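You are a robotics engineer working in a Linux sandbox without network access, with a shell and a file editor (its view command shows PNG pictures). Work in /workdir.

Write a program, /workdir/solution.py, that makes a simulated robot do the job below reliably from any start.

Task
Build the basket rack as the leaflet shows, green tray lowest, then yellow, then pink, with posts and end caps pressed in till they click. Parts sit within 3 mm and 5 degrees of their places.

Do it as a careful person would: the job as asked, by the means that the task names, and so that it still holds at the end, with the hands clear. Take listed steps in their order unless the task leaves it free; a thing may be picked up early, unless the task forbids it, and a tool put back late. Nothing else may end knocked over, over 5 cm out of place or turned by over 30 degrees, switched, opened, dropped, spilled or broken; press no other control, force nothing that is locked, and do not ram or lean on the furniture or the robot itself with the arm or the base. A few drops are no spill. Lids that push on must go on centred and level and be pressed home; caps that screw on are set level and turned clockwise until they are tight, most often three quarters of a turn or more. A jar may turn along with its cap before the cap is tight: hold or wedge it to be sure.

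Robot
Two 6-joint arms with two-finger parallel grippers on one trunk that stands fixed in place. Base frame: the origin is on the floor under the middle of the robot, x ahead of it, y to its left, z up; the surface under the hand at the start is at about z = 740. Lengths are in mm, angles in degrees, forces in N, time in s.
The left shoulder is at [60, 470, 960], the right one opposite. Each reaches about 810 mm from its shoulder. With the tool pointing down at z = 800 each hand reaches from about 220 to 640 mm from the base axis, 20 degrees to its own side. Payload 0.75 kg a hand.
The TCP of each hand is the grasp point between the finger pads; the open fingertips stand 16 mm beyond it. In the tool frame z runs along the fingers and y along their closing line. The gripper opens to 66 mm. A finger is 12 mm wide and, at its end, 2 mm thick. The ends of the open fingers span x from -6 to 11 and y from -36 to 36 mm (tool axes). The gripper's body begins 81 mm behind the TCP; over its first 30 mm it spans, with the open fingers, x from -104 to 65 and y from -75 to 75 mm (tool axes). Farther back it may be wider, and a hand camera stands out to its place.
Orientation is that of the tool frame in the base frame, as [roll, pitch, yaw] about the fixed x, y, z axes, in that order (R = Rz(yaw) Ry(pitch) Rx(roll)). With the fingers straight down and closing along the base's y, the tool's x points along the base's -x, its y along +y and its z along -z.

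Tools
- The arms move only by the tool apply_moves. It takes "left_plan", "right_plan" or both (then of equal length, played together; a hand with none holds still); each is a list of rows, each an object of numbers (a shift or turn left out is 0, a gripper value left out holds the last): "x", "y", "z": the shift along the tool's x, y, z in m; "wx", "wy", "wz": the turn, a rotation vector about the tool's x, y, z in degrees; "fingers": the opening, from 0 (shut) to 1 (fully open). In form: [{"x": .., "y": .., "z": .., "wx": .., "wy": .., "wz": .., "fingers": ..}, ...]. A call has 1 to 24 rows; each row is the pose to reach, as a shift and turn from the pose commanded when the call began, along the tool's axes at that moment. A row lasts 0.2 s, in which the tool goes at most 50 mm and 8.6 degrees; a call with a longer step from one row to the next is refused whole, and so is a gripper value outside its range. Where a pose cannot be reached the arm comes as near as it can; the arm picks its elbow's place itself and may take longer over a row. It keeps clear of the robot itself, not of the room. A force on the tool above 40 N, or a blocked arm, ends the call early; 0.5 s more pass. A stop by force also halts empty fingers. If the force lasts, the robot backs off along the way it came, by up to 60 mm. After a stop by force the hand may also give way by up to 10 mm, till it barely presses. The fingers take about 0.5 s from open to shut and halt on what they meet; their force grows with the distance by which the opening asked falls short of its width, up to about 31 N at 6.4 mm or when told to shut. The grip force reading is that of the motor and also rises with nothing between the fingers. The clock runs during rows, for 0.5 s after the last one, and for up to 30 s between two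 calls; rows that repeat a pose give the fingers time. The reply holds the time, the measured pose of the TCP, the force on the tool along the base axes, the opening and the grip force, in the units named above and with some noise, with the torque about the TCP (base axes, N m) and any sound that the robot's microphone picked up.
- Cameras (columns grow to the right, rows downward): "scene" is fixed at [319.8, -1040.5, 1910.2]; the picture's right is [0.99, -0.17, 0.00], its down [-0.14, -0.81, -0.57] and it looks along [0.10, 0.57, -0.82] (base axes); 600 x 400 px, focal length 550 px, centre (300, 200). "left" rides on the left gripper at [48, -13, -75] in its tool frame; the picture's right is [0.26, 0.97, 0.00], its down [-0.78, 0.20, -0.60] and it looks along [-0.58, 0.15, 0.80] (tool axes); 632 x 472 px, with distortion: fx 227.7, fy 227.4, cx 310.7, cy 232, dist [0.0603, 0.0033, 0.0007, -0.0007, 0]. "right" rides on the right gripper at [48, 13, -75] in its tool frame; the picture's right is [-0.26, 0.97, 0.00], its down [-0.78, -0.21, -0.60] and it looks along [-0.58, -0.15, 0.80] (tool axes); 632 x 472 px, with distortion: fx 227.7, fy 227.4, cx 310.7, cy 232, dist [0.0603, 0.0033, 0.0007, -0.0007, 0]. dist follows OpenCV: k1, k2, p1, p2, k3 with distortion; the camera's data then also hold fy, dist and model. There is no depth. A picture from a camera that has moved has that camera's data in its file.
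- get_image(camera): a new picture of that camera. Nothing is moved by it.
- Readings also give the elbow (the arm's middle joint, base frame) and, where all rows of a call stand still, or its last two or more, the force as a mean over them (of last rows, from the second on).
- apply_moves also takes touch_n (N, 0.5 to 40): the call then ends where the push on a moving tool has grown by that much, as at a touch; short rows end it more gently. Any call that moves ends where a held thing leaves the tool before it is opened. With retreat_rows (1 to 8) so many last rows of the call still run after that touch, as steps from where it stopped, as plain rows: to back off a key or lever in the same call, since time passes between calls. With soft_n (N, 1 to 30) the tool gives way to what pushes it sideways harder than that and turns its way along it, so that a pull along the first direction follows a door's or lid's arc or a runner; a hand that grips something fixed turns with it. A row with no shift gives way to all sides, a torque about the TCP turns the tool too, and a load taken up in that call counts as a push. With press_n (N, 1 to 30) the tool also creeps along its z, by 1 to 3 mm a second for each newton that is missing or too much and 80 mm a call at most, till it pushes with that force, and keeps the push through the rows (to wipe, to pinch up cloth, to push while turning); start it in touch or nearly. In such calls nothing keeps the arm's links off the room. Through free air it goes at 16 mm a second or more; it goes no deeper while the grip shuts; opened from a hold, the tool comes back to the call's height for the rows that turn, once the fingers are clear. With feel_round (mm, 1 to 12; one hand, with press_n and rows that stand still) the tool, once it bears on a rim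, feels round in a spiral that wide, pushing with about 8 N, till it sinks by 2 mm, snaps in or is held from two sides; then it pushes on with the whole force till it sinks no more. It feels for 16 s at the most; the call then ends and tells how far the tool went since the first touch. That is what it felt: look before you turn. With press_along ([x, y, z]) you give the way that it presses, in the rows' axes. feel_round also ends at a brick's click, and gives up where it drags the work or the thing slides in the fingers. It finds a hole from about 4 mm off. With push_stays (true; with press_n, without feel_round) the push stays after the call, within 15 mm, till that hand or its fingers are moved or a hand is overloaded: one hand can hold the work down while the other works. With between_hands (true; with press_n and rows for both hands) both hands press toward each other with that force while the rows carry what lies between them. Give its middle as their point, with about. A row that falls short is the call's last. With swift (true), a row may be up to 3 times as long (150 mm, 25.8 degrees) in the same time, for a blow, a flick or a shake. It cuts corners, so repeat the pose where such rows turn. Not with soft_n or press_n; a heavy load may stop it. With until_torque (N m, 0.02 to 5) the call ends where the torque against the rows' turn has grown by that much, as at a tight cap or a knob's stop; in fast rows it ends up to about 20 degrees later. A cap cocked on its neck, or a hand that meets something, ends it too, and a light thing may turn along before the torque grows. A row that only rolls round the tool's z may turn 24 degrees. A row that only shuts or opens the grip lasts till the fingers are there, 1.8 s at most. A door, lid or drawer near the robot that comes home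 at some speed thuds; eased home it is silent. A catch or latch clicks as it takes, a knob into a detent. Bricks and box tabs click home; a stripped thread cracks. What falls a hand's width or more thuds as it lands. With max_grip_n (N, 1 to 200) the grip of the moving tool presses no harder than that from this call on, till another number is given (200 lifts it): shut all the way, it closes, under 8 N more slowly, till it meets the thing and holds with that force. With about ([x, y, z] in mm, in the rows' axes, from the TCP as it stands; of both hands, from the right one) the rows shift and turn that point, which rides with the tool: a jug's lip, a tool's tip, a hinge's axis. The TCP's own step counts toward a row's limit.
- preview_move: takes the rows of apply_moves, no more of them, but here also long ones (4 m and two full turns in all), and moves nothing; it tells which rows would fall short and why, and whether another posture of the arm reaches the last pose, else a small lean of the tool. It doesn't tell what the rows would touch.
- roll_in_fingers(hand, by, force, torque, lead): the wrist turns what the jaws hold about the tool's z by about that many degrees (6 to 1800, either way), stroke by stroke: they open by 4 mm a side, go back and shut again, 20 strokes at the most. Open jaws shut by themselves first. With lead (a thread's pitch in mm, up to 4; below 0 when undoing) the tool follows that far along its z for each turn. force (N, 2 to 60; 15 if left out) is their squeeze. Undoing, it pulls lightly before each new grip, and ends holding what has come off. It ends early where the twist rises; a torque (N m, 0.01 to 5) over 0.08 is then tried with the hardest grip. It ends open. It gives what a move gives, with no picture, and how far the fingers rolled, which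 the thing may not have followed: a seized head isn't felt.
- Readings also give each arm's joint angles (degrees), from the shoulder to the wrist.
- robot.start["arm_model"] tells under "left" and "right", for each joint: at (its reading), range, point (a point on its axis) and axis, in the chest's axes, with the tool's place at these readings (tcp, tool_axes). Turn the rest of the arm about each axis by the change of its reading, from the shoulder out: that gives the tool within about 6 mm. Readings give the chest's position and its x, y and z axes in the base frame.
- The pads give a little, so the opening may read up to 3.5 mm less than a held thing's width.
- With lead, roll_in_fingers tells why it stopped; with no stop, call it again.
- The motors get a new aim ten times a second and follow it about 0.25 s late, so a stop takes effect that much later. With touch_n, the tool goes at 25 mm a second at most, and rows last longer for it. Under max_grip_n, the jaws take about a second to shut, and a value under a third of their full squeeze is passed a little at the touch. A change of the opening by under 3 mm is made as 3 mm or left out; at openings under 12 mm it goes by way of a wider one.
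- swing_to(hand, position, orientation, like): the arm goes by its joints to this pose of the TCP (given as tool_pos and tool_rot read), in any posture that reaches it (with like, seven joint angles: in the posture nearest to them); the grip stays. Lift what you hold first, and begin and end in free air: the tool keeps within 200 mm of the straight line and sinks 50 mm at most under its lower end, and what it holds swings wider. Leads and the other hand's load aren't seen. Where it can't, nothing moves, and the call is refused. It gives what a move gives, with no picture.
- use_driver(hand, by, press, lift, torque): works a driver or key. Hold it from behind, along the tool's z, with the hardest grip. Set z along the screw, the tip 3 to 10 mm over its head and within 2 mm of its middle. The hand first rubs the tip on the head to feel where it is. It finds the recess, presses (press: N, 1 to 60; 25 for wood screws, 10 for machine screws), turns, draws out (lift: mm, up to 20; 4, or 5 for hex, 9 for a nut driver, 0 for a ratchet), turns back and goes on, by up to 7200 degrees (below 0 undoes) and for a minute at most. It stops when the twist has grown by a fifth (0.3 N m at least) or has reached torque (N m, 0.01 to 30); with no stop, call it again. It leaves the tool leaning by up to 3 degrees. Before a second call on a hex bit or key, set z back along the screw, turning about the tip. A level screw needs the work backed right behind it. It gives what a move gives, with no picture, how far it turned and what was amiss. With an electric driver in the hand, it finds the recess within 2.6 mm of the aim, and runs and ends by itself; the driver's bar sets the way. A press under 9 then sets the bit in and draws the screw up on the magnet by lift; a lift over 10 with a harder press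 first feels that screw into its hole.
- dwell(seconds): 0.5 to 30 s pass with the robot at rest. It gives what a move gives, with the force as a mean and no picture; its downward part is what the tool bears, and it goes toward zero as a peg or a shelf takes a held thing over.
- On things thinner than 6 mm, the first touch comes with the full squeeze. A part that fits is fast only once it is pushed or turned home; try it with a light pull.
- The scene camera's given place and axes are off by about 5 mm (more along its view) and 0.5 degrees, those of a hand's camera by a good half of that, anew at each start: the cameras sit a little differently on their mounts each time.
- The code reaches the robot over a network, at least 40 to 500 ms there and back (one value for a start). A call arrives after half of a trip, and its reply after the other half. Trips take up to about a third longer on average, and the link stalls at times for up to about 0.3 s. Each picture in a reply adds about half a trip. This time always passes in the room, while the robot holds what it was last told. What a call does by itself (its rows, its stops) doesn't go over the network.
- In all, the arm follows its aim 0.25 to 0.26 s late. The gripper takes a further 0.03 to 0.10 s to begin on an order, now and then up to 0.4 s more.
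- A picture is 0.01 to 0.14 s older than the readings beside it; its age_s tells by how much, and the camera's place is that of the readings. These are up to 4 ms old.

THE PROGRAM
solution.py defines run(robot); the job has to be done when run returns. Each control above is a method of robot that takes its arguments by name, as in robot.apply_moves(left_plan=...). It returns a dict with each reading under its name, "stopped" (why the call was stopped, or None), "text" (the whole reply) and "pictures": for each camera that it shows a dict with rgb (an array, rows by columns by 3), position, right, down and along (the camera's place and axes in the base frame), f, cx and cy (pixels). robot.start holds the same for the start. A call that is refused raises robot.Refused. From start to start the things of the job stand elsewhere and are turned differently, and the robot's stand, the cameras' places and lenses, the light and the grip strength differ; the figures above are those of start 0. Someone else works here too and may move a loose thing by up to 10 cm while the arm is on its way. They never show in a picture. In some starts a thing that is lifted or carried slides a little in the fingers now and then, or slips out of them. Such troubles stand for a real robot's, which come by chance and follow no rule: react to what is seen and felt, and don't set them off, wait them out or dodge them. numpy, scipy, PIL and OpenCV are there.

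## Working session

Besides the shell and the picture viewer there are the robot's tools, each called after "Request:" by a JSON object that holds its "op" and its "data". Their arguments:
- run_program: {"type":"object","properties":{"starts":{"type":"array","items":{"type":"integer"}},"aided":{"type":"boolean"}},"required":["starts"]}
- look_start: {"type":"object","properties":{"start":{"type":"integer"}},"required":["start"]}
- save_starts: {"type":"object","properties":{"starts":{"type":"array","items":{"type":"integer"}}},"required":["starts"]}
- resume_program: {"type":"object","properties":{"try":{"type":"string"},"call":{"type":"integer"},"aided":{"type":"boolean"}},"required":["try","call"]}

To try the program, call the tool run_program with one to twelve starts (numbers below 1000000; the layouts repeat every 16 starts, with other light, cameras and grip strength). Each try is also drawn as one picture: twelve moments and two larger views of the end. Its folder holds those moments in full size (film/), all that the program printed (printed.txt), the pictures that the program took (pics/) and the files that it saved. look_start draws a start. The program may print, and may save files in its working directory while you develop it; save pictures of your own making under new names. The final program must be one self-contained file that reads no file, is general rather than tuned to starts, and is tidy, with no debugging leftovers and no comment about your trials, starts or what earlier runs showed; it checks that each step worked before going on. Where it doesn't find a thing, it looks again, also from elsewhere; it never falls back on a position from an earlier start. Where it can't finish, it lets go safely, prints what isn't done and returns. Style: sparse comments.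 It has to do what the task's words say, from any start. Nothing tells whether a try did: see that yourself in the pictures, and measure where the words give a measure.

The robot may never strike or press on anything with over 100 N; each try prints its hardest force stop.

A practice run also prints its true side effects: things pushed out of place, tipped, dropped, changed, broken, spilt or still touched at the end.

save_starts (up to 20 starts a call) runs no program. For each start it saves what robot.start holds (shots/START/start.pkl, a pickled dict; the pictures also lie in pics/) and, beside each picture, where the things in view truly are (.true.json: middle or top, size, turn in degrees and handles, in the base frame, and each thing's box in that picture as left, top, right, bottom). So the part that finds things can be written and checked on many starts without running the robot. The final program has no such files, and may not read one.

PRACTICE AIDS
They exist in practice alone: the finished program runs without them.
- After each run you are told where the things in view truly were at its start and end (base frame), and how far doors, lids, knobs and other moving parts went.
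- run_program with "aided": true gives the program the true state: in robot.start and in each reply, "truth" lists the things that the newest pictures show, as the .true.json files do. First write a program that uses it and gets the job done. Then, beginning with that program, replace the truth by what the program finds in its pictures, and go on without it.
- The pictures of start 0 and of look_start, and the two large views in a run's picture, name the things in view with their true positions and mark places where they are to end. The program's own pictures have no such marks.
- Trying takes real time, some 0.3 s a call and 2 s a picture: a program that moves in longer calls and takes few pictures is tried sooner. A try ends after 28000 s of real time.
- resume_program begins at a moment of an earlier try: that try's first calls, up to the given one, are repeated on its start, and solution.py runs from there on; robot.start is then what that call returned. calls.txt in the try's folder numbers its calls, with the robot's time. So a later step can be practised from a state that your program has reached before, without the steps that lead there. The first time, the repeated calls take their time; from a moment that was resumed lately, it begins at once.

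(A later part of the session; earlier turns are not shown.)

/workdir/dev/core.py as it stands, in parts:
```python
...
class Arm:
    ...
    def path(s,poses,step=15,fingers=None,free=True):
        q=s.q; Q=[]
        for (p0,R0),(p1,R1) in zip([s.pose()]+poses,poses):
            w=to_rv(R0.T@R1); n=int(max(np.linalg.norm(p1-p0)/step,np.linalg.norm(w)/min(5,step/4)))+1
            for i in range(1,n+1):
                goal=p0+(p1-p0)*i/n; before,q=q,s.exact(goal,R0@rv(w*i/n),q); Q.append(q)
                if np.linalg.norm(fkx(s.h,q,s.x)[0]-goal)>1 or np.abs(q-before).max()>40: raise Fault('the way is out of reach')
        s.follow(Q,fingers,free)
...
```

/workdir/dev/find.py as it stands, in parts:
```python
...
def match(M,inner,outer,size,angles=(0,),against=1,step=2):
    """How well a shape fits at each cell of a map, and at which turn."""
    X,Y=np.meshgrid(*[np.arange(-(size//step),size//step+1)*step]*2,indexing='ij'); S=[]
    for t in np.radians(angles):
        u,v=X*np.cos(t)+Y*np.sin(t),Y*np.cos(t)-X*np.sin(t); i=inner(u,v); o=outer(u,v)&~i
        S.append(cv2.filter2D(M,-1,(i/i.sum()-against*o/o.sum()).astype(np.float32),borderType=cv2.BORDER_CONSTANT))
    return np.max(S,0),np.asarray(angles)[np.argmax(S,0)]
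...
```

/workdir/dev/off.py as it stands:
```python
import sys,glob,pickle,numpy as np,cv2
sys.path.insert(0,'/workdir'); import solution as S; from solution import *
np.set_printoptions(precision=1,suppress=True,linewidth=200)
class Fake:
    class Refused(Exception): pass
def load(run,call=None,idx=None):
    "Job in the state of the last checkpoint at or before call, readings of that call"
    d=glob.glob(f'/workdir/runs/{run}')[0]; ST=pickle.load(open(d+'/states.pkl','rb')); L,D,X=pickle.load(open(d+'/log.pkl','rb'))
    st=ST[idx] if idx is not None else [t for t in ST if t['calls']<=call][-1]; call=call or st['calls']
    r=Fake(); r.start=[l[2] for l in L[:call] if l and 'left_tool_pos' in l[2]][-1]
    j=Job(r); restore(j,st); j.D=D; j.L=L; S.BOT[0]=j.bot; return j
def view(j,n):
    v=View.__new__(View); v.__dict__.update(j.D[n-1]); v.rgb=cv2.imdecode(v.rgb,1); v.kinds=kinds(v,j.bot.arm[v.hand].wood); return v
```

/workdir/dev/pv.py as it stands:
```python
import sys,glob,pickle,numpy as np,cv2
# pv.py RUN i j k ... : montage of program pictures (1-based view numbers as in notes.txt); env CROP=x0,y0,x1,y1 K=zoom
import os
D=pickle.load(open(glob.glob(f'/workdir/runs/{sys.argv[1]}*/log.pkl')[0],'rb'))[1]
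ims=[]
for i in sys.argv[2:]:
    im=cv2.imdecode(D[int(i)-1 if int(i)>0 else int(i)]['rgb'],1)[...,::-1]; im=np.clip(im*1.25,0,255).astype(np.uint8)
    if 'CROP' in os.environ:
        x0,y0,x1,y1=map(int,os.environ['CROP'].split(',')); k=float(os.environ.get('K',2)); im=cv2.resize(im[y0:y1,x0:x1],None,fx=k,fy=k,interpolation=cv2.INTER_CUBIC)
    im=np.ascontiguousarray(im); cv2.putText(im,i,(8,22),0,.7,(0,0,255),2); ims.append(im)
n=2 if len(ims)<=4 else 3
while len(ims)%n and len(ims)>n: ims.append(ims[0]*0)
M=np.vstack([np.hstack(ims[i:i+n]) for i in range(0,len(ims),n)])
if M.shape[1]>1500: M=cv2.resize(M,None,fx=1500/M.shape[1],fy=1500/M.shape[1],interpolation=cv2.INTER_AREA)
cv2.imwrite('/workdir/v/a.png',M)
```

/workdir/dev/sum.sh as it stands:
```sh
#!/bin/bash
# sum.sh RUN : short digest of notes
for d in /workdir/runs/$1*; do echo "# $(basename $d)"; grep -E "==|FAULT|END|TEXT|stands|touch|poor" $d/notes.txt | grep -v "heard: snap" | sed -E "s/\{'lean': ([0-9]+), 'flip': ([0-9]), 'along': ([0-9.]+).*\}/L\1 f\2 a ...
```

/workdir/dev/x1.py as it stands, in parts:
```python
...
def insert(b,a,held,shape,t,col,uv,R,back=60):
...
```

Request:
{"op": "run_program", "data": {"starts": [17,18,19,20], "aided": true}}

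```text
start 17: the program ran to its end; ended at 1303 s after 701 calls; force stops 0; side effects: none; picture: runs/031_start17/film.png
truly, at the start (base frame, mm): basket tray middle [542.0, -198.0, 762.0], turned -93.0 degrees; basket tray middle [611.0, 129.0, 762.0], turned -73.0 degrees; basket tray middle [511.0, -537.0, 762.0], turned -90.0 degrees; rack post middle [350.0, 87.0, 751.0], turned 87.0 degrees; rack post middle [362.0, -33.0, 786.0], turned -90.0 degrees; rack post middle [362.0, -88.0, 786.0], turned -90.0 degrees; rack post middle [353.0, -201.0, 750.0], turned -114.0 degrees; rack post middle [350.0, -233.0, 750.0], turned 86.0 degrees; rack post middle [362.0, -333.0, 786.0], turned -90.0 degrees; rack post middle [362.0, -388.0, 786.0], turned -90.0 degrees; rack post middle [362.0, -443.0, 786.0], turned -90.0 degrees; end cap middle [448.0, 115.0, 750.0], turned -87.0 degrees; end cap middle [457.0, 69.0, 750.0], turned -102.0 degrees; end cap middle [299.0, -371.0, 750.0], turned 66.0 degrees; end cap middle [365.0, -593.0, 750.0], turned 103.0 degrees; leaflet middle [786.0, -278.0, 873.0], turned -99.0 degrees
truly, at the end (base frame, mm): basket tray middle [508.0, -111.0, 762.0], turned -87.0 degrees; basket tray middle [508.0, -111.0, 872.0], turned -87.0 degrees; rack post middle [576.0, 18.0, 930.0], turned -21.0 degrees; rack post middle [576.0, 19.0, 820.0], turned -106.0 degrees; rack post middle [429.0, 12.0, 820.0], turned 16.0 degrees; rack post middle [588.0, -234.0, 930.0], turned 143.0 degrees; rack post middle [440.0, -241.0, 930.0], turned 13.0 degrees; rack post middle [429.0, 11.0, 930.0], turned 175.0 degrees; rack post middle [440.0, -240.0, 820.0], turned -127.0 degrees; rack post middle [588.0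, -233.0, 820.0], turned -125.0 degrees; end cap middle [448.0, 115.0, 750.0], turned -87.0 degrees; end cap middle [457.0, 69.0, 750.0], turned -102.0 degrees; end cap middle [299.0, -371.0, 750.0], turned 66.0 degrees; end cap middle [365.0, -593.0, 750.0], turned 103.0 degrees
484/93 FAULT test drop
487/93 FAULT stopped in row 12 (right hand): the held thing left the tool; the commanded pose is now the measured one
502/98 FAULT the tray is not where it was
516/103 FAULT the tray is not where it was
530/108 FAULT the tray is not where it was
541/112 FAULT the part is not where it was
551/116 FAULT the tray is not where it was
564/121 FAULT the tray is not where it was
578/126 FAULT the tray is not where it was
701/176 END seated 8 top 1 faults 8 t 1302.5 cpu 134

start 18: the program ran to its end; ended at 1242 s after 892 calls; force stops 1, the hardest at 40 N; side effects: none; picture: runs/031_start18/film.png
truly, at the start (base frame, mm): basket tray middle [592.0, -204.0, 762.0], turned -94.0 degrees; basket tray middle [585.0, 152.0, 762.0], turned -85.0 degrees; basket tray middle [621.0, -520.0, 762.0], turned 5.0 degrees; rack post middle [412.0, 72.0, 786.0], turned -90.0 degrees; rack post middle [412.0, 17.0, 786.0], turned -90.0 degrees; rack post middle [412.0, -38.0, 786.0], turned -90.0 degrees; rack post middle [423.0, -162.0, 751.0], turned -175.0 degrees; rack post middle [452.0, -232.0, 751.0], turned -83.0 degrees; rack post middle [412.0, -283.0, 786.0], turned -90.0 degrees; rack post middle [412.0, -338.0, 786.0], turned -90.0 degrees; rack post middle [337.0, -310.0, 751.0], turned 81.0 degrees; end cap middle [339.0, 76.0, 750.0], turned 170.0 degrees; end cap middle [508.0, -26.0, 750.0], turned -120.0 degrees; end cap middle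 [438.0, -453.0, 750.0], turned -109.0 degrees; end cap middle [385.0, -510.0, 750.0], turned -43.0 degrees
truly, at the end (base frame, mm): basket tray middle [574.0, -18.0, 762.0], turned -85.0 degrees; basket tray middle [574.0, -18.0, 872.0], turned -85.0 degrees; basket tray middle [573.0, -19.0, 982.0], turned 95.0 degrees; rack post middle [636.0, 114.0, 930.0], turned -129.0 degrees; rack post middle [512.0, -150.0, 930.0], turned -68.0 degrees; rack post middle [658.0, -137.0, 820.0], turned 161.0 degrees; rack post middle [659.0, -137.0, 930.0], turned -139.0 degrees; rack post middle [511.0, -150.0, 820.0], turned -97.0 degrees; end cap middle [636.0, 114.0, 1008.0], turned -99.0 degrees; end cap middle [658.0, -138.0, 1008.0], turned 42.0 degrees; end cap middle [511.0, -151.0, 1008.0], turned 164.0 degrees
541/113 FAULT the part is not where it was
723/145 FAULT the part does not enter the socket
784/158 FAULT the part does not enter the socket
892/177 END seated 12 top 2 faults 3 t 1241.8 cpu 59

start 19: the program ran to its end; ended at 305 s after 171 calls; force stops 0; side effects: none; picture: runs/031_start19/film.png
truly, at the start (base frame, mm): basket tray middle [577.0, -162.0, 762.0], turned -89.0 degrees; basket tray middle [703.0, 163.0, 762.0], turned -100.0 degrees; basket tray middle [577.0, -464.0, 762.0], turned -88.0 degrees; rack post middle [412.0, 72.0, 786.0], turned -90.0 degrees; rack post middle [412.0, 17.0, 786.0], turned -90.0 degrees; rack post middle [370.0, -75.0, 751.0], turned 71.0 degrees; rack post middle [414.0, -154.0, 751.0], turned -110.0 degrees; rack post middle [461.0, -189.0, 751.0], turned 68.0 degrees; rack post middle [412.0, -283.0, 786.0], turned -90.0 degrees; rack post middle [412.0, -338.0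, 786.0], turned -90.0 degrees; rack post middle [347.0, -376.0, 751.0], turned 108.0 degrees; end cap middle [413.0, 175.0, 750.0], turned -111.0 degrees; end cap middle [385.0, 125.0, 750.0], turned 23.0 degrees; end cap middle [515.0, -657.0, 750.0], turned -62.0 degrees; end cap middle [332.0, -593.0, 750.0], turned 164.0 degrees
truly, at the end (base frame, mm): basket tray middle [577.0, -162.0, 762.0], turned -89.0 degrees; basket tray middle [528.0, 264.0, 762.0], turned -93.0 degrees; basket tray middle [577.0, -464.0, 762.0], turned -88.0 degrees; rack post middle [412.0, 72.0, 786.0], turned -90.0 degrees; rack post middle [412.0, 17.0, 786.0], turned -90.0 degrees; rack post middle [370.0, -75.0, 751.0], turned 71.0 degrees; rack post middle [414.0, -154.0, 751.0], turned -110.0 degrees; rack post middle [461.0, -189.0, 751.0], turned 68.0 degrees; rack post middle [412.0, -283.0, 786.0], turned -90.0 degrees; rack post middle [412.0, -338.0, 786.0], turned -90.0 degrees; rack post middle [347.0, -376.0, 751.0], turned 108.0 degrees; end cap middle [385.0, 125.0, 750.0], turned 23.0 degrees; end cap middle [515.0, -657.0, 750.0], turned -62.0 degrees; end cap middle [332.0, -593.0, 750.0], turned 164.0 degrees
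61/24 FAULT the tray is not where it was
71/28 FAULT the tray is not where it was
81/32 FAULT the tray is not where it was
91/36 FAULT the tray is not where it was
101/40 FAULT the tray is not where it was
111/44 FAULT the tray is not where it was
121/48 FAULT the tray is not where it was
131/52 FAULT the tray is not where it was
141/56 FAULT the tray is not where it was
151/60 FAULT the tray is not where it was
161/64 FAULT the tray is not where it was
171/68 FAULT the tray is not where it was
171/68 END seated 0 top 0 faults 12 t 305.1 cpu 60

start 20: the program ran to its end; ended at 1317 s after 803 calls; force stops 2, the hardest at 48 N; side effects: none; picture: runs/031_start20/film.png
truly, at the start (base frame, mm): basket tray middle [610.0, -161.0, 762.0], turned -85.0 degrees; basket tray middle [617.0, 178.0, 762.0], turned -82.0 degrees; basket tray middle [631.0, -549.0, 762.0], turned 95.0 degrees; rack post middle [483.0, 65.0, 751.0], turned 89.0 degrees; rack post middle [412.0, 17.0, 786.0], turned -90.0 degrees; rack post middle [412.0, -38.0, 786.0], turned -90.0 degrees; rack post middle [468.0, -182.0, 751.0], turned -93.0 degrees; rack post middle [415.0, -139.0, 750.0], turned -106.0 degrees; rack post middle [359.0, -249.0, 751.0], turned 65.0 degrees; rack post middle [412.0, -338.0, 786.0], turned -90.0 degrees; rack post middle [445.0, -463.0, 751.0], turned 27.0 degrees; end cap middle [370.0, 142.0, 750.0], turned -80.0 degrees; end cap middle [438.0, 147.0, 750.0], turned -99.0 degrees; end cap middle [451.0, -575.0, 750.0], turned -51.0 degrees; end cap middle [374.0, -619.0, 750.0], turned -81.0 degrees
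truly, at the end (base frame, mm): basket tray middle [623.0, -530.0, 762.0], turned -89.0 degrees; basket tray middle [623.0, -530.0, 872.0], turned -89.0 degrees; basket tray middle [607.0, -511.0, 940.0], turned 90.0 degrees; rack post middle [694.0, -402.0, 930.0], turned 99.0 degrees; rack post middle [694.0, -402.0, 820.0], turned -156.0 degrees; rack post middle [553.0, -658.0, 820.0], turned -12.0 degrees; rack post middle [553.0, -658.0, 930.0], turned 152.0 degrees; rack post middle [546.0, -406.0, 930.0], turned -23.0 degrees; rack post middle [700.0, -655.0, 930.0], turned 179.0 degrees; rack post middle [700.0, -654.0, 820.0], turned 6.0 degrees; rack post middle [546.0, -405.0, 820.0], turned -142.0 degrees; end cap middle [370.0, 142.0, 750.0], turned -80.0 degrees; end cap middle [438.0, 147.0, 750.0], turned -99.0 degrees; end cap middle [451.0, -575.0, 750.0], turned -51.0 degrees; end cap middle [374.0, -619.0, 750.0], turned -81.0 degrees; leaflet middle [837.0, -160.0, 873.0], turned -91.0 degrees
74/27 FAULT the tray is not where it was
186/47 FAULT the part is not where it was
559/123 FAULT test drop
563/123 FAULT stopped in row 11 (right hand): the force on the tool passed its limit at 48 N (the readings are from after the stop); the commanded pose is now the measured one
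576/127 FAULT the rack is not where it was
588/131 FAULT the rack is not where it was
600/135 FAULT the rack is not where it was
612/139 FAULT the rack is not where it was
624/143 FAULT the rack is not where it was
647/149 FAULT stopped in row 15 (right hand): the force on the tool passed its limit at 47 N (the readings are from after the stop); the commanded pose is now the measured one
650/150 FAULT the tray is not in the hand
661/154 FAULT the tray is not where it was
793/209 FAULT the tray is not where it was
803/213 FAULT the tray is not where it was
803/213 END seated 8 top 1 faults 12 t 1317.1 cpu 175
```

```bash
cd /workdir; head -42 runs/031_start19/notes.txt | cut -c1-150; python3 dev/pv.py 031_start19 23 24 25 26
```

```text
41/19 cal 26 [0.5 0.6 0.7 0.8] [584.5 -153.1 91.7 706.9 174.1 80.5 588.2 -456. 92.3]
41/19 parts 8 4
41/19 == tray yellow left drag [40. 82.5 26.] [616.9 294.1 740.]
43/20 grid y 135 17 11 0.5
46/21 grid y 117 22 22 0.3
52/21 rim [0.1 0.2 1.] 13.4 [2. -0.9 -0.9]
52/21 haul 0.6
57/22 grid y 137 23 16 9.3
57/22 put [619.5 282.7 739.6] [0. -0.1 86.8]
57/22 == tray yellow left drag [132.7 -0. 44.2] [589.5 297.7 740.]
59/23 grid y 112 15 2 0.7
61/24 grid y 19 4 21 12.0
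61/24 FAULT the tray is not where it was
69/27 rescan [619.5 282.7 784.] 3
69/27 socket 2 0.08 0.0
69/27 parts 8 4
69/27 == tray yellow left drag [0. 82.5 26.] [589.1 298. 740.]
71/28 grid y 79 6 90 63.7
71/28 FAULT the tray is not where it was
79/31 rescan [619.1 283. 784.] 3
79/31 parts 8 4
79/31 == tray yellow left drag [132.7 40. 44.2] [589.1 298. 740.]
81/32 grid y 49 3 44 26.4
81/32 FAULT the tray is not where it was
89/35 rescan [619.1 283. 784.] 3
89/35 socket 2 0 0.0
89/35 parts 8 4
89/35 == tray yellow left drag [-132.7 0. 44.2] [529.1 298. 740.]
91/36 grid y 38 1 43 16.0
91/36 FAULT the tray is not where it was
99/39 rescan [619.1 283. 784.] 3
99/39 socket 2 0.34 0.0
99/39 parts 8 4
99/39 == tray yellow left drag [-40. 82.5 26.] [529.1 298. 740.]
101/40 grid y 65 3 96 64.0
101/40 FAULT the tray is not where it was
109/43 rescan [619.1 283. 784.] 3
109/43 socket 2 0.08 0.0
109/43 parts 8 4
109/43 == tray yellow left drag [40. 82.5 26.] [529.1 298. 740.]
111/44 grid y 53 3 74 49.1
111/44 FAULT the tray is not where it was
```

View /workdir/v/a.png

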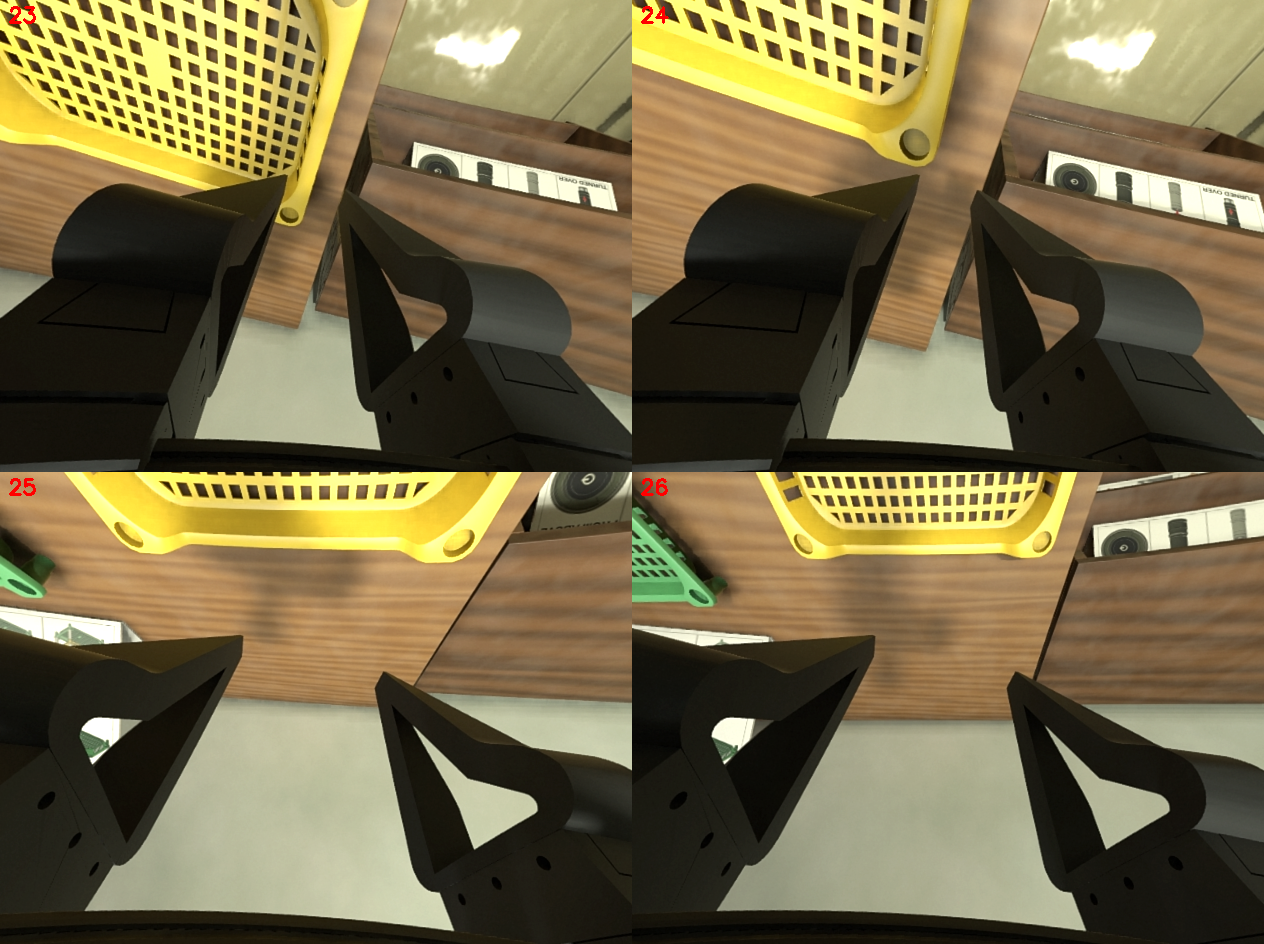

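```bash
cd /workdir && dev/sum.sh 031_start20 100 | grep -v -E "stands|touch" | head -60; dev/sum.sh 031_start17 100 | grep -v -E "stands|touch" | tail -22
```

```text
# 031_start20
41/19 == tray yellow left drag [132 -0. 44] [616 284 740.]
56/22 == tray yellow left drag [132 -0. 44] [586 294 740.]
68/25 == tray green right drag [-132 40. 44] [590. -10. 740.]
74/27 FAULT the tray is not where it was
82/30 == tray green right drag [-132 40. 44] [590. -10. 740.]
97/33 == fetch right post [414. -339 786] [-0. 0. 1.] L45 f0 a68 0
106/36 held poor 0 0
135/39 == fetch left post [411 17 785] [0. -0. 1.] L45 f0 a68 2
184/46 == nudge left post[482 65 752][-0, -1, 0]:0 [471 2 764] [-15 79 0.] [0 -0 -0]
186/47 FAULT the part is not where it was
195/50 == fetch right post [411 -37. 781] [-0. 0. 1.] L45 f0 a68 1
206/53 held poor 0 0
233/56 == fetch right post [447 -463 751] [-0 -0 -0.] L60 f0 a58 3
275/62 == tray yellow left [134 -0. 44] [578 -8 882]
321/80 == fetch right post [360 -249 750] [-0 -0 0.] L50 f0 a58 0
326/82 == fetch right post [360 -248 749] [-0 -0 -0.] L60 f0 a58 0
367/88 == relay left post [484 163. 749] [0 -1. -0.] L128 f0 a44 left
386/93 == fetch left post [497 279 751] [0 0 -0.] L60 f0 a58 2
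428/99 == fetch right post [415 -139 750] [1. -0 0.] L68 f0 a44 3
470/105 == fetch right post [468 -182 750] [0. 1. -0.] L112 f1 a58 1
511/111 == tray pink right drag [0. 82 26.] [618 -518 740.]
527/114 == tray pink right [-134 0. 44] [581 -12 992]
559/123 == DROP [608 -137. 1013]
559/123 FAULT test drop
561/123 TEXT stopped in row 11 (right hand): the force on the tool passed its limit at 48 N (the rea
563/123 FAULT stopped in row 11 (right hand): the force on the tool passed its limit at 48 N (the re
573/126 == tray pink right [-134 0. 44] [582 -10 992]
576/127 FAULT the rack is not where it was
586/130 == tray pink right [-134 0. 44] [582 -10 992]
588/131 FAULT the rack is not where it was
598/134 == tray pink right [-134 0. 44] [582 -10 992]
600/135 FAULT the rack is not where it was
610/138 == tray pink right [-134 0. 44] [582 -10 992]
612/139 FAULT the rack is not where it was
622/142 == tray pink right [-134 0. 44] [582 -10 992]
624/143 FAULT the rack is not where it was
634/146 == tray pink right [134 -0. 44] [591 -558 740.]
645/149 TEXT stopped in row 15 (right hand): the force on the tool passed its limit at 47 N (the rea
647/149 FAULT stopped in row 15 (right hand): the force on the tool passed its limit at 47 N (the re
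650/150 FAULT the tray is not in the hand
659/153 == tray pink right [134 -0. 44] [588 -558. 740.]
661/154 FAULT the tray is not where it was
790/208 == tray pink right [134 -0. 44] [588 -558. 740.]
793/209 FAULT the tray is not where it was
801/212 == tray pink right [134 -0. 44] [588 -558. 740.]
803/213 FAULT the tray is not where it was
803/213 END seated 8 top 1 faults 12 t 1317 cpu 175
426/83 == fetch right post [348 -230 750] [-1. 0 0.] L68 f0 a44 1
466/89 == tray pink right [-134 0. 44] [508 -98 992]
484/93 == DROP [517 -388 1034]
484/93 FAULT test drop
485/93 TEXT heard: thud, thud, thud
485/93 TEXT stopped in row 12 (right hand): the held thing left the tool; the commanded pose is now 
487/93 FAULT stopped in row 12 (right hand): the held thing left the tool; the commanded pose is now
497/96 == tray pink right [-134 0. 44] [510 -98 992]
502/98 FAULT the tray is not where it was
511/101 == tray pink right [-134 0. 44] [506 -107 992]
516/103 FAULT the tray is not where it was
525/106 == tray pink right [-134 0. 44] [507 -107 992]
530/108 FAULT the tray is not where it was
539/111 == relay right post [582 -421 1041] [0. -1. -0] L90 f0 a30 right
541/112 FAULT the part is not where it was
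549/115 == tray pink right [-134 0. 44] [479 -632 740.]
551/116 FAULT the tray is not where it was
559/119 == tray pink right [-134 0. 44] [507 -107. 992]
564/121 FAULT the tray is not where it was
573/124 == tray pink right [-134 0. 44] [506 -107 992]
578/126 FAULT the tray is not where it was
701/176 END seated 8 top 1 faults 8 t 1302 cpu 134
```

View /workdir/runs/031_start17/film.png

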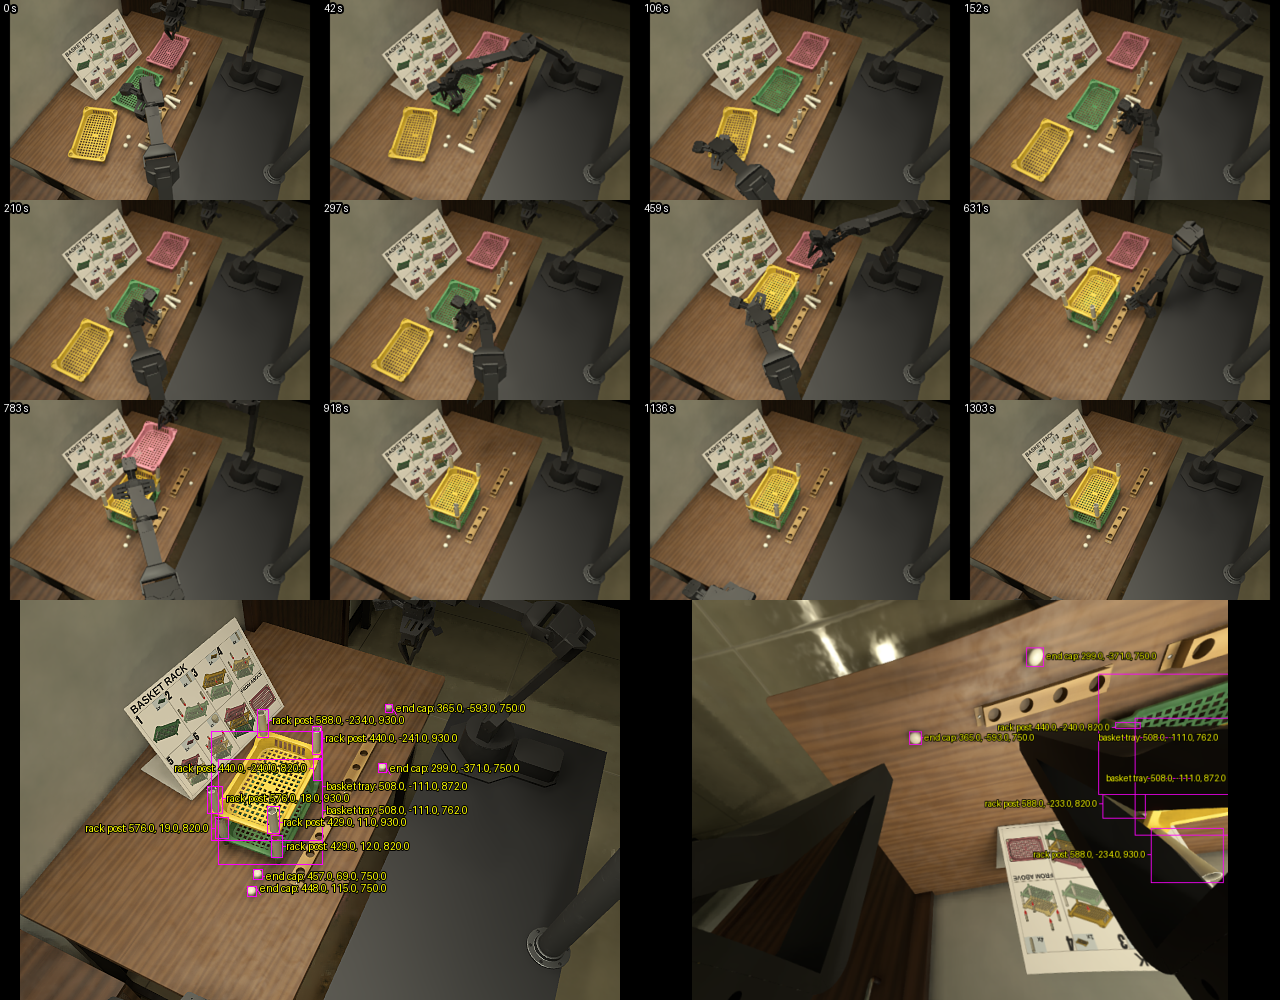

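```bash
cd /workdir && dev/sum.sh 031_start18 100 | grep -v -E "stands|touch" | tail -22; awk -F/ '$1>=655 && $1<=790' runs/031_start18/notes.txt | cut -c1-130 | head -70; grep -h -E "touch|stands" runs/031_start18/notes.txt | cut -c1-80 | head -12
```

```text
132/36 == fetch left post [413 75 787.] [0. -0. 1.] L45 f0 a68 2
175/42 == fetch left post [412 20 785] [-0. 0. 1.] L45 f0 a68 3
213/48 == fetch right post [414. -335 785] [-0. 0. 1.] L45 f0 a68 1
254/54 == tray yellow left [134 -0. 44] [572 -10 882]
291/68 == fetch right post [414 -280 785] [-0. -0. 1.] L45 f0 a68 0
332/74 == fetch left post [413 -34 787.] [-0. -0. 1.] L45 f0 a68 2
345/77 held poor 0 0
373/80 == fetch right post [339 -308 751] [-0 -1. 0.] L60 f0 a58 3
415/86 == fetch right post [425 -159 750] [1. 0 0.] L112 f1 a58 1
480/96 TEXT stopped in row 2 (right hand): the force on the tool passed its limit at 40 N (the readi
486/96 == tray pink right drag [0. 82 26.] [593 -517 740.]
501/99 == tray pink right [-134 0. 44] [574 -15 992]
535/111 == fetch right cap [441 -677 751] [0. 0. 1.] L55 f0 a8 0
541/113 FAULT the part is not where it was
549/116 == fetch right cap [392. -650 751] [0. 0. 1.] L55 f0 a8 0
621/127 == fetch left cap [340 78 750] [0. 0. 1.] L45 f0 a8 2
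662/133 == fetch right cap [387 -507 750] [0. 0. 1.] L55 f0 a8 3
723/145 FAULT the part does not enter the socket
784/158 FAULT the part does not enter the socket
801/164 == fetch right cap [485 -676 752] [0. 0. 1.] L55 f0 a8 3
849/171 == fetch right cap [441. -451 751] [-0. 0. 1.] L45 f0 a8 1
892/177 END seated 12 top 2 faults 3 t 1241 cpu 59
656/133 TEXT heard: snap
657/133 press 20 [-2.1 2.3 -2.4] [1.8 -0.3 17.2]
662/133 == fetch right cap [387.6 -507.9 750.6] [0. 0. 1.] {'lean': 55, 'flip': 0, 'along': 8.75, 'deep': 1, 'w': 34, 'aside': 0} 
665/134 part [1.3 0.4 0.3] 0.73
667/135 part [-0.1 -0.3 0.1] 0.82
670/135 grip [0.7 0.1 0.5] 20.4 7.8
674/136 held [-0.4 0.1 -0.1] 1.5 0.87 0.93
674/136 grid p 110 11 1 2.6
678/137 held [0.1 0.1 -0.4] 0.7 0.92 0.96
678/137 grid p 43 5 4 0.6
678/137 ring [-0.4 -0.1 0.2] 0.96 60
680/138 held [0.2 -0.2 -0.4] 0.8 0.92 0.95
680/138 grid p 43 5 6 0.5
680/138 ring [-0.2 0.2 -0.] 0.95 18
683/138 in [0. 0.5 5.3] [1.3 0.1 -0.9] [1.7 2.1 2.1]
686/139 held [-0.1 0.2 0.1] 0.6 0.9 0.95
686/139 grid p 43 6 2 0.8
686/139 ring [-0.4 -0.1 0.1] 0.98 41
688/139 in [-0.8 0.8 2.8] [1.2 -0.2 0.6] [5.6 8.6 2.]
691/140 held [-0.1 0. 0.2] 0.3 0.94 0.95
691/140 grid p 42 4 3 0.4
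691/140 ring [-0.4 -0.3 0.1] 0.98 45
693/140 in [3.2 -0.5 4.] [3.6 -0.1 1.1] [5.8 8.6 2.9]
696/141 held [-0.1 0.1 0.1] 0.6 0.94 0.95
696/141 grid p 50 5 2 0.4
696/141 ring [-0.4 -0.2 0.2] 0.86 56
700/141 in [-1. -1. 2.4] [-0.6 -0.2 -0.6] [6.5 8.7 2.2]
703/142 held [0. -0.1 -0.] 0.5 0.95 0.97
703/142 grid p 43 4 3 0.5
703/142 ring [-0.4 -0.2 0.1] 0.98 44
705/142 in [-0.7 2.3 6.] [-0.2 1.7 0.2] [3.9 4.7 1.2]
708/143 held [0. 0.1 -0.1] 0.3 0.92 0.95
708/143 grid p 46 5 2 0.3
708/143 ring [-0.4 -0.2 0.1] 0.94 48
712/143 in [-0.2 -1.2 0.7] [0.4 -0.7 0.3] [6.5 8.9 2.5]
715/144 held [0. -0.1 -0.1] 0.3 0.92 0.93
715/144 grid p 47 6 2 0.4
715/144 ring [-0.4 -0.1 0.1] 0.87 48
717/144 in [-0.6 -2.6 5.7] [-1.1 -2. 1.1] [3.5 4.7 0.5]
720/145 held [0. 0. -0.] 0.2 0.9 0.93
720/145 grid p 44 6 2 0.2
720/145 ring [-0.4 -0.1 0.2] 0.98 43
722/145 in [0.6 1.9 3.3] [2.6 2.7 1.1] [4. 5.2 2.]
723/145 FAULT the part does not enter the socket
726/146 held [-0.1 -0. 0.2] 0.2 0.96 0.95
728/147 held [0.1 -0.1 -0.2] 0.2 0.86 0.9
730/148 held [-0. 0.2 0.1] 0.6 0.92 0.93
730/148 rescan [577.2 -14.5 1004.8] 3
730/148 tray pink [576.3 -13.9 960.4] [-0.5 0.4 95.3]
730/148 parts 0 1
732/149 held [0.1 0.1 -0.2] 0.4 0.86 0.9
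732/149 grid p 107 8 1 0.7
736/150 held [-0.2 -0. 0.3] 0.9 0.84 0.92
736/150 grid p 41 5 3 0.3
736/150 ring [-0.4 -0.3 0.2] 0.96 60
738/151 held [-0.2 0.1 0.5] 0.7 0.85 0.91
738/151 grid p 45 5 2 0.4
738/151 ring [-0.4 -0.3 0.1] 0.93 42
741/151 in [0.4 -0.7 3.2] [0.2 -0.3 -0.9] [6.5 8.4 1.9]
744/152 held [-0.1 0. 0.1] 0.3 0.87 0.92
744/152 grid p 45 6 2 0.6
744/152 ring [-0.4 -0.1 0.1] 0.86 42
746/152 in [0.1 -0.6 3.3] [-0.7 1. -0.5] [5.8 9.8 1.3]
749/153 held [-0.1 -0.2 0.1] 0.3 0.9 0.95
749/153 grid p 46 5 2 0.6
749/153 ring [-0.4 -0.2 0.1] 0.91 43
751/153 in [2.4 0.1 4.9] [1.3 0.4 -2.7] [6.1 8.5 0.7]
754/154 held [0.1 -0. -0.2] 0.4 0.95 0.95
754/154 grid p 50 7 2 1.2
754/154 ring [-0.3 0.1 0.2] 0.95 45
116/36 stands [0.2 -0. -5.7] [1.4 -0.2] 0.87
124/36 touch [0.8 1.2 -1.9] [-1.1 -0.2 3.]
159/42 stands [0.3 1.2 -7.] [1.7 -0.5] 0.8
166/42 touch [1.1 0.1 -4.7] [-1.5 1.4 2.8]
200/48 stands [-0.1 0.1 -5.3] [-1.2 -0.3] 0.91
205/48 touch [0.9 -0.9 -5.9] [-0.8 0.1 3.]
240/54 stands [0.6 0.3 -5.9] [-0.2 -0.9] 0.88
245/54 touch [1.4 0.8 -3.5] [0.8 -0.4 3.6]
316/74 stands [0.1 0.1 -6.3] [0.2 0.2] 0.91
323/74 touch [0.7 0.3 -3.] [2. 0.8 3.7]
359/80 stands [0.4 0.3 -6.3] [0.3 -0.2] 0.87
365/80 touch [1.2 -0.9 -5.1] [2.5 -0.9 3.4]
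```

```bash
cd /workdir && awk -F/ '$1>=549 && $1<=660' runs/031_start18/notes.txt | grep -v -E "grid|ring" | cut -c1-110 | head -40; python3 dev/pv.py 031_start18 137 139 141 144; python3 - <<'E'
import sys; sys.path.insert(0,'dev')
from off import *
M=pickle.load(open('runs/031_start18/moves.pkl','rb'))
for m in M:
    if 676<=m['call']<=695: print(m['call'],m['free'],m['p'],m['p1']-m['p'],m['q1'].round(0),(m['q1']-m['qt']).round(1))
E
```

```text
549/116 rescan [441.3 -677.9 740.] 3
549/116 parts 0 4
549/116 == fetch right cap [392. -650.9 751.6] [0. 0. 1.] {'lean': 55, 'flip': 0, 'along': 8.75, 'deep': 1, 'w
552/117 part [1. -0.8 0.] 0.72
554/118 part [0.1 -0. 0.] 0.76
557/118 grip [-0.4 -0.4 1.1] 20.5 8.4
561/119 held [-0.1 -0.2 -0.2] 1.1 0.8 0.81
565/120 held [-0.3 0.6 0.5] 1.5 0.88 0.92
567/121 held [0.1 0.3 -0.3] 0.5 0.84 0.88
569/121 in [-0. -0.8 2.] [1.8 1. 1.1] [2.8 -0.2 5.]
572/122 held [-0.2 -0.2 0.2] 0.7 0.85 0.88
575/122 in [-0.2 0.5 5.1] [0.6 1.5 0.] [1.2 -0.2 4.8]
578/123 held [0.2 0.2 -0.3] 0.4 0.82 0.84
581/123 in [2.9 0.2 5.2] [3.3 2. 1.] [3. 0.1 5.4]
584/124 held [-0.3 -0.3 0.4] 0.9 0.85 0.89
586/124 in [-2. -0.3 2.9] [-1.7 0.7 -0.3] [2. 0.4 1.3]
589/125 held [0.3 0.3 -0.4] 1.0 0.82 0.84
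592/125 in [-0.7 1.4 3.1] [0.1 2. 0.1] [2. -0.6 3.9]
595/126 held [-0.2 -0.4 0.3] 0.9 0.88 0.92
599/126 in [1.6 -2.3 3.5] [1.6 -1.1 -4.1] [1.7 1. 2.2]
601/126 press 8 [-0.2 0.1 -1.1] [1.2 1.1 11.3]
605/127 stands [0.9 -0.8 -5.2] [3.1 -2.6] 0.77
612/127 touch [0.9 -0.1 1.6] [8.7 3.6 1.7]
615/127 TEXT heard: snap
616/127 press 16 [-2.9 -0.2 -2.3] [2.2 1. 15.7]
621/127 == fetch left cap [340.3 78.7 750.9] [0. 0. 1.] {'lean': 45, 'flip': 0, 'along': 8.75, 'deep': 1, 'w':
624/128 part [0.3 1.1 0.2] 0.83
626/129 part [-0.2 -0.4 -0.6] 0.76
629/129 grip [0.2 -0.4 0.8] 20.4 9.9
633/130 held [0.8 -0. 0.6] 0.8 0.89 0.92
637/131 held [-0. -0.1 0.3] 0.4 0.94 0.92
639/132 held [0.1 -0. -0.2] 0.1 0.91 0.92
641/132 in [0.3 0.8 5.9] [-0.3 -0.8 -5.6] [5. -2.6 2.]
643/132 press 8 [-0.3 0.5 -0.7] [5.3 -2.5 11.1]
647/133 stands [-0.2 -0.4 -5.5] [-1. -0.7] 0.81
652/133 touch [0.1 -0.3 0.4] [8.3 -5. 2.]
656/133 TEXT heard: snap
657/133 press 20 [-2.1 2.3 -2.4] [1.8 -0.3 17.2]
676 True [ 484.1   98.7 1059. ] [-2.2  1.9 -2. ] [55. 43. 39. -6. 44.  7.] [ 0.2 -0.   0.5 -0.1 -0.4 -0.1]
677 True [ 484.1   98.7 1042. ] [-1.   1.2  1.6] [55. 43. 43. -7. 41.  7.] [ 0.1  0.1 -0.4 -0.1  0.2 -0.4]
679 True [ 484.5   99.3 1034.5] [-2.3  0.9 -3.5] [55. 44. 44. -6. 41.  7.] [ 0.2  0.   0.5  0.2 -0.1 -0.2]
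681 True [ 485.2   99.6 1033.2] [-1.5  0.8  1.3] [54. 43. 44. -6. 40.  7.] [ 0.1 -0.1 -0.1  0.5  0.1 -0.2]
682 True [ 485.2   99.6 1033.2] [-0.1  0.4  1.3] [54. 43. 45. -6. 39.  7.] [-0.  -0.2  0.3  0.1 -0.6 -0.2]
683 False [ 485.2   99.6 1023.7] [ 1.1 -0.1  4.5] [54. 43. 46. -7. 38.  8.] [ 0.  -0.1 -0.4 -0.5  0.1  0.6]
684 False [ 485.2   99.6 1035.2] [-0.2  0.3 -1.1] [54. 43. 44. -6. 39.  7.] [ 0.  -0.1  0.5 -0.  -0.6 -0. ]
685 True [ 485.2   99.6 1034.2] [-0.1  0.  -0.5] [54. 43. 44. -6. 40.  8.] [ 0.  -0.   0.1 -0.  -0.1  0.1]
687 True [ 486.3   99.3 1033.4] [-0.7  0.7 -1.1] [54. 44. 43. -6. 41.  7.] [ 0.   0.1  0.   0.3 -0.  -0.1]
688 False [ 486.3   99.3 1023.9] [ 0.9 -0.3  6.1] [54. 44. 44. -7. 39.  8.] [ 0.  -0.1 -0.7 -0.6  0.5  0.2]
689 False [ 486.3   99.3 1035.4] [-0.3  0.1 -1.1] [54. 44. 43. -6. 41.  7.] [ 0.1  0.   0.1 -0.2 -0.1  0.2]
690 True [ 488.6   99.3 1034.4] [-0.7  0.6 -0.2] [54. 44. 42. -6. 41.  7.] [ 0.1 -0.   0.1  0.1 -0.1  0. ]
692 True [ 488.1   99.1 1033.5] [ 0.8 -0.4 -0. ] [54. 44. 42. -6. 42.  7.] [ 0.   0.1 -0.2 -0.5  0.1  0.2]
693 False [ 488.1   99.1 1024. ] [ 1.1 -0.2  6.5] [54. 44. 43. -6. 40.  7.] [-0.  -0.1 -0.7 -0.3  0.4 -0.1]
694 False [ 485.8   99.1 1035.5] [ 1.5 -1.7  0.7] [54. 44. 43. -6. 41.  7.] [-0.2 -0.3  0.6  0.1 -0.5 -0.1]
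695 True [ 483.5   99.1 1034.5] [ 2.9 -3.2  2.7] [54. 43. 44. -6. 41.  7.] [-0.3 -0.5  0.5 -0.1 -0.3 -0.1]
```

View /workdir/v/a.png

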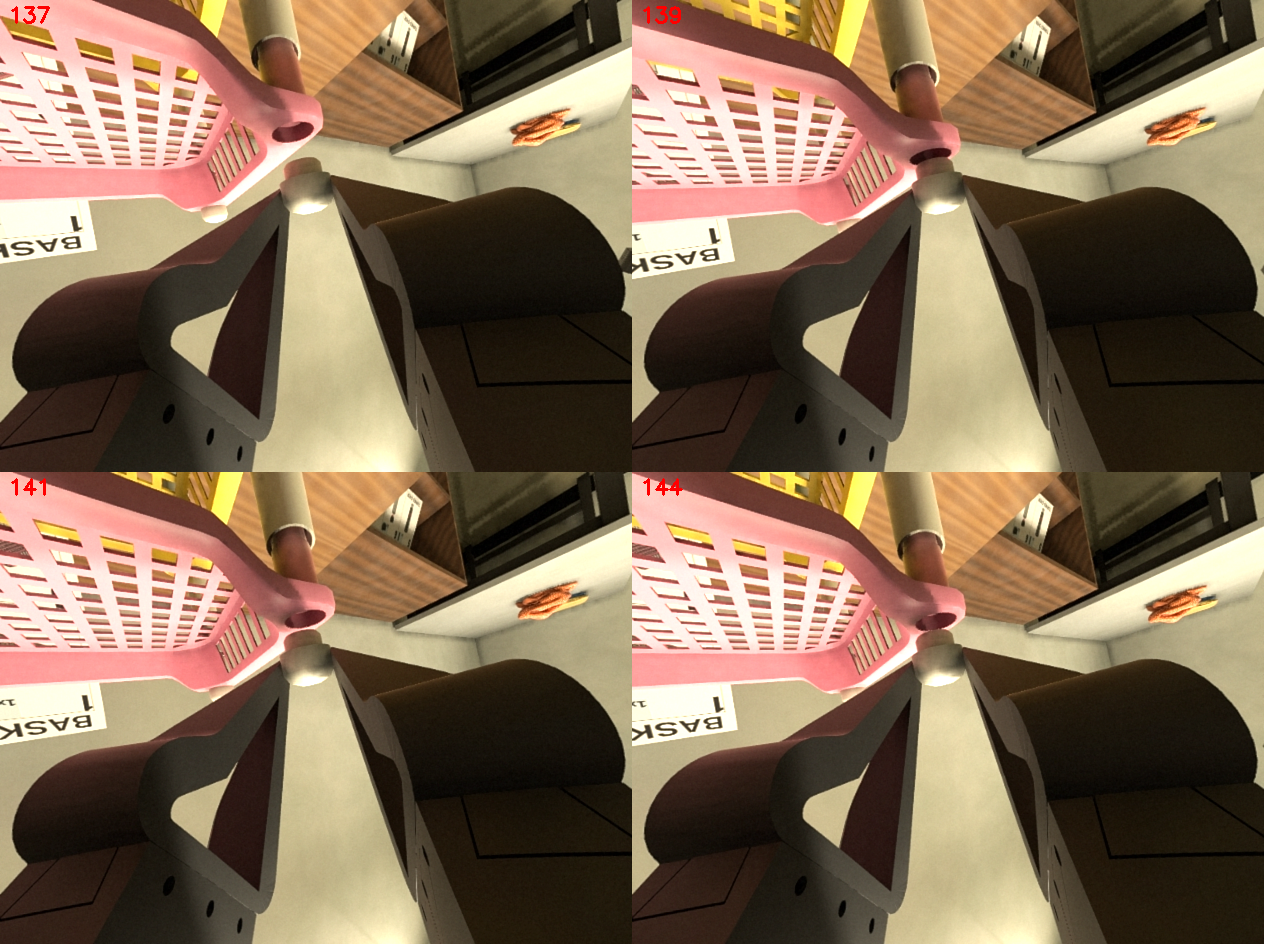

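```bash
cd /workdir && cat > dev/s1.py <<'E'
import glob,re,sys,numpy as np
rows=[]
for d in sorted(sum([glob.glob(f'runs/{r}_*') for r in sys.argv[1:]],[])):
    kind=None;n=0
    for l in open(d+'/notes.txt'):
        if '== fetch' in l: kind=l.split()[4]; n=0
        if re.match(r'\S+ in \[',l):
            v=[np.array(t.split(),float) for t in re.findall(r'\[([^\]]*)\]',l)]; rows.append((kind=='cap',n,*v[0],*v[1],*v[2])); n+=1
A=np.array(rows); ok=A[:,7]<-2.8
for c in (0,1):
    k=A[:,0]==c; print('cap' if c else 'post',[(int(n),int((k&(A[:,1]==n)).sum()),int((k&ok&(A[:,1]==n)).sum())) for n in range(8)])
    f=k&~ok&(A[:,1]<2); print(' failed: lateral',np.sort(np.hypot(A[f,5],A[f,6])).round(1),'z',np.sort(A[f,7]).round(1),'Fz',np.sort(A[f,10]).round(0))
    f=k&ok&(A[:,1]<2); print(' ok: lateral',np.percentile(np.hypot(A[f,5],A[f,6]),[50,90]).round(1),'z',np.percentile(A[f,7],[10,50,90]),'Fz',np.percentile(A[f,10],[10,50,90]))
E
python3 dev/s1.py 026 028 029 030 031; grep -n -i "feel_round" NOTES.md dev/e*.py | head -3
```

```text
post [(0, 162, 140), (1, 23, 14), (2, 9, 3), (3, 6, 1), (4, 5, 4), (5, 1, 0), (6, 1, 1), (7, 0, 0)]
 failed: lateral [0.5 0.6 0.7 0.8 0.9 1.  1.1 1.1 1.1 1.2 1.3 1.4 1.4 1.5 1.5 1.6 1.8 1.9
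 2.  2.1 2.2 2.2 2.3 2.5 2.7 2.7 2.9 3.  3.2 3.5 3.5] z [-2.5 -2.1 -2.  -1.9 -1.9 -1.7 -0.9 -0.6 -0.4 -0.4 -0.4 -0.3 -0.2  0.
  0.1  0.2  0.4  0.4  0.4  0.5  0.6  0.6  0.6  0.8  0.9  0.9  1.1  1.1
  2.   2.2  2.3] Fz [2. 2. 3. 3. 4. 4. 5. 5. 5. 5. 5. 5. 5. 5. 5. 6. 6. 6. 6. 6. 6. 6. 6. 6.
 6. 6. 6. 6. 7. 8. 8.]
 ok: lateral [0.7 1.3] z [-5.87 -5.1  -4.3 ] Fz [1.2 2.1 3.3]
cap [(0, 49, 33), (1, 16, 5), (2, 11, 1), (3, 10, 3), (4, 7, 1), (5, 6, 1), (6, 5, 0), (7, 5, 0)]
 failed: lateral [0.4 0.7 0.7 0.7 0.9 1.2 1.2 1.3 1.3 1.4 1.4 1.4 1.6 1.8 1.8 1.9 2.1 2.1
 2.3 2.4 2.5 2.6 2.7 2.9 3.2 4.1 4.3] z [-2.4 -1.4 -1.4 -1.3 -1.3 -0.9 -0.8 -0.8 -0.7 -0.7 -0.5  0.   0.   0.2
  0.2  0.2  0.3  0.5  0.6  0.8  1.   1.1  1.1  1.4  3.1 15.5 15.8] Fz [ 1.  1.  2.  2.  2.  2.  2.  2.  3.  4.  4.  4.  4.  5.  5.  5.  5.  6.
  6.  6.  6.  6.  6.  6.  6. 17. 19.]
 ok: lateral [0.8 1.5] z [-5.6  -5.   -3.97] Fz [1.17 2.   3.13]
```

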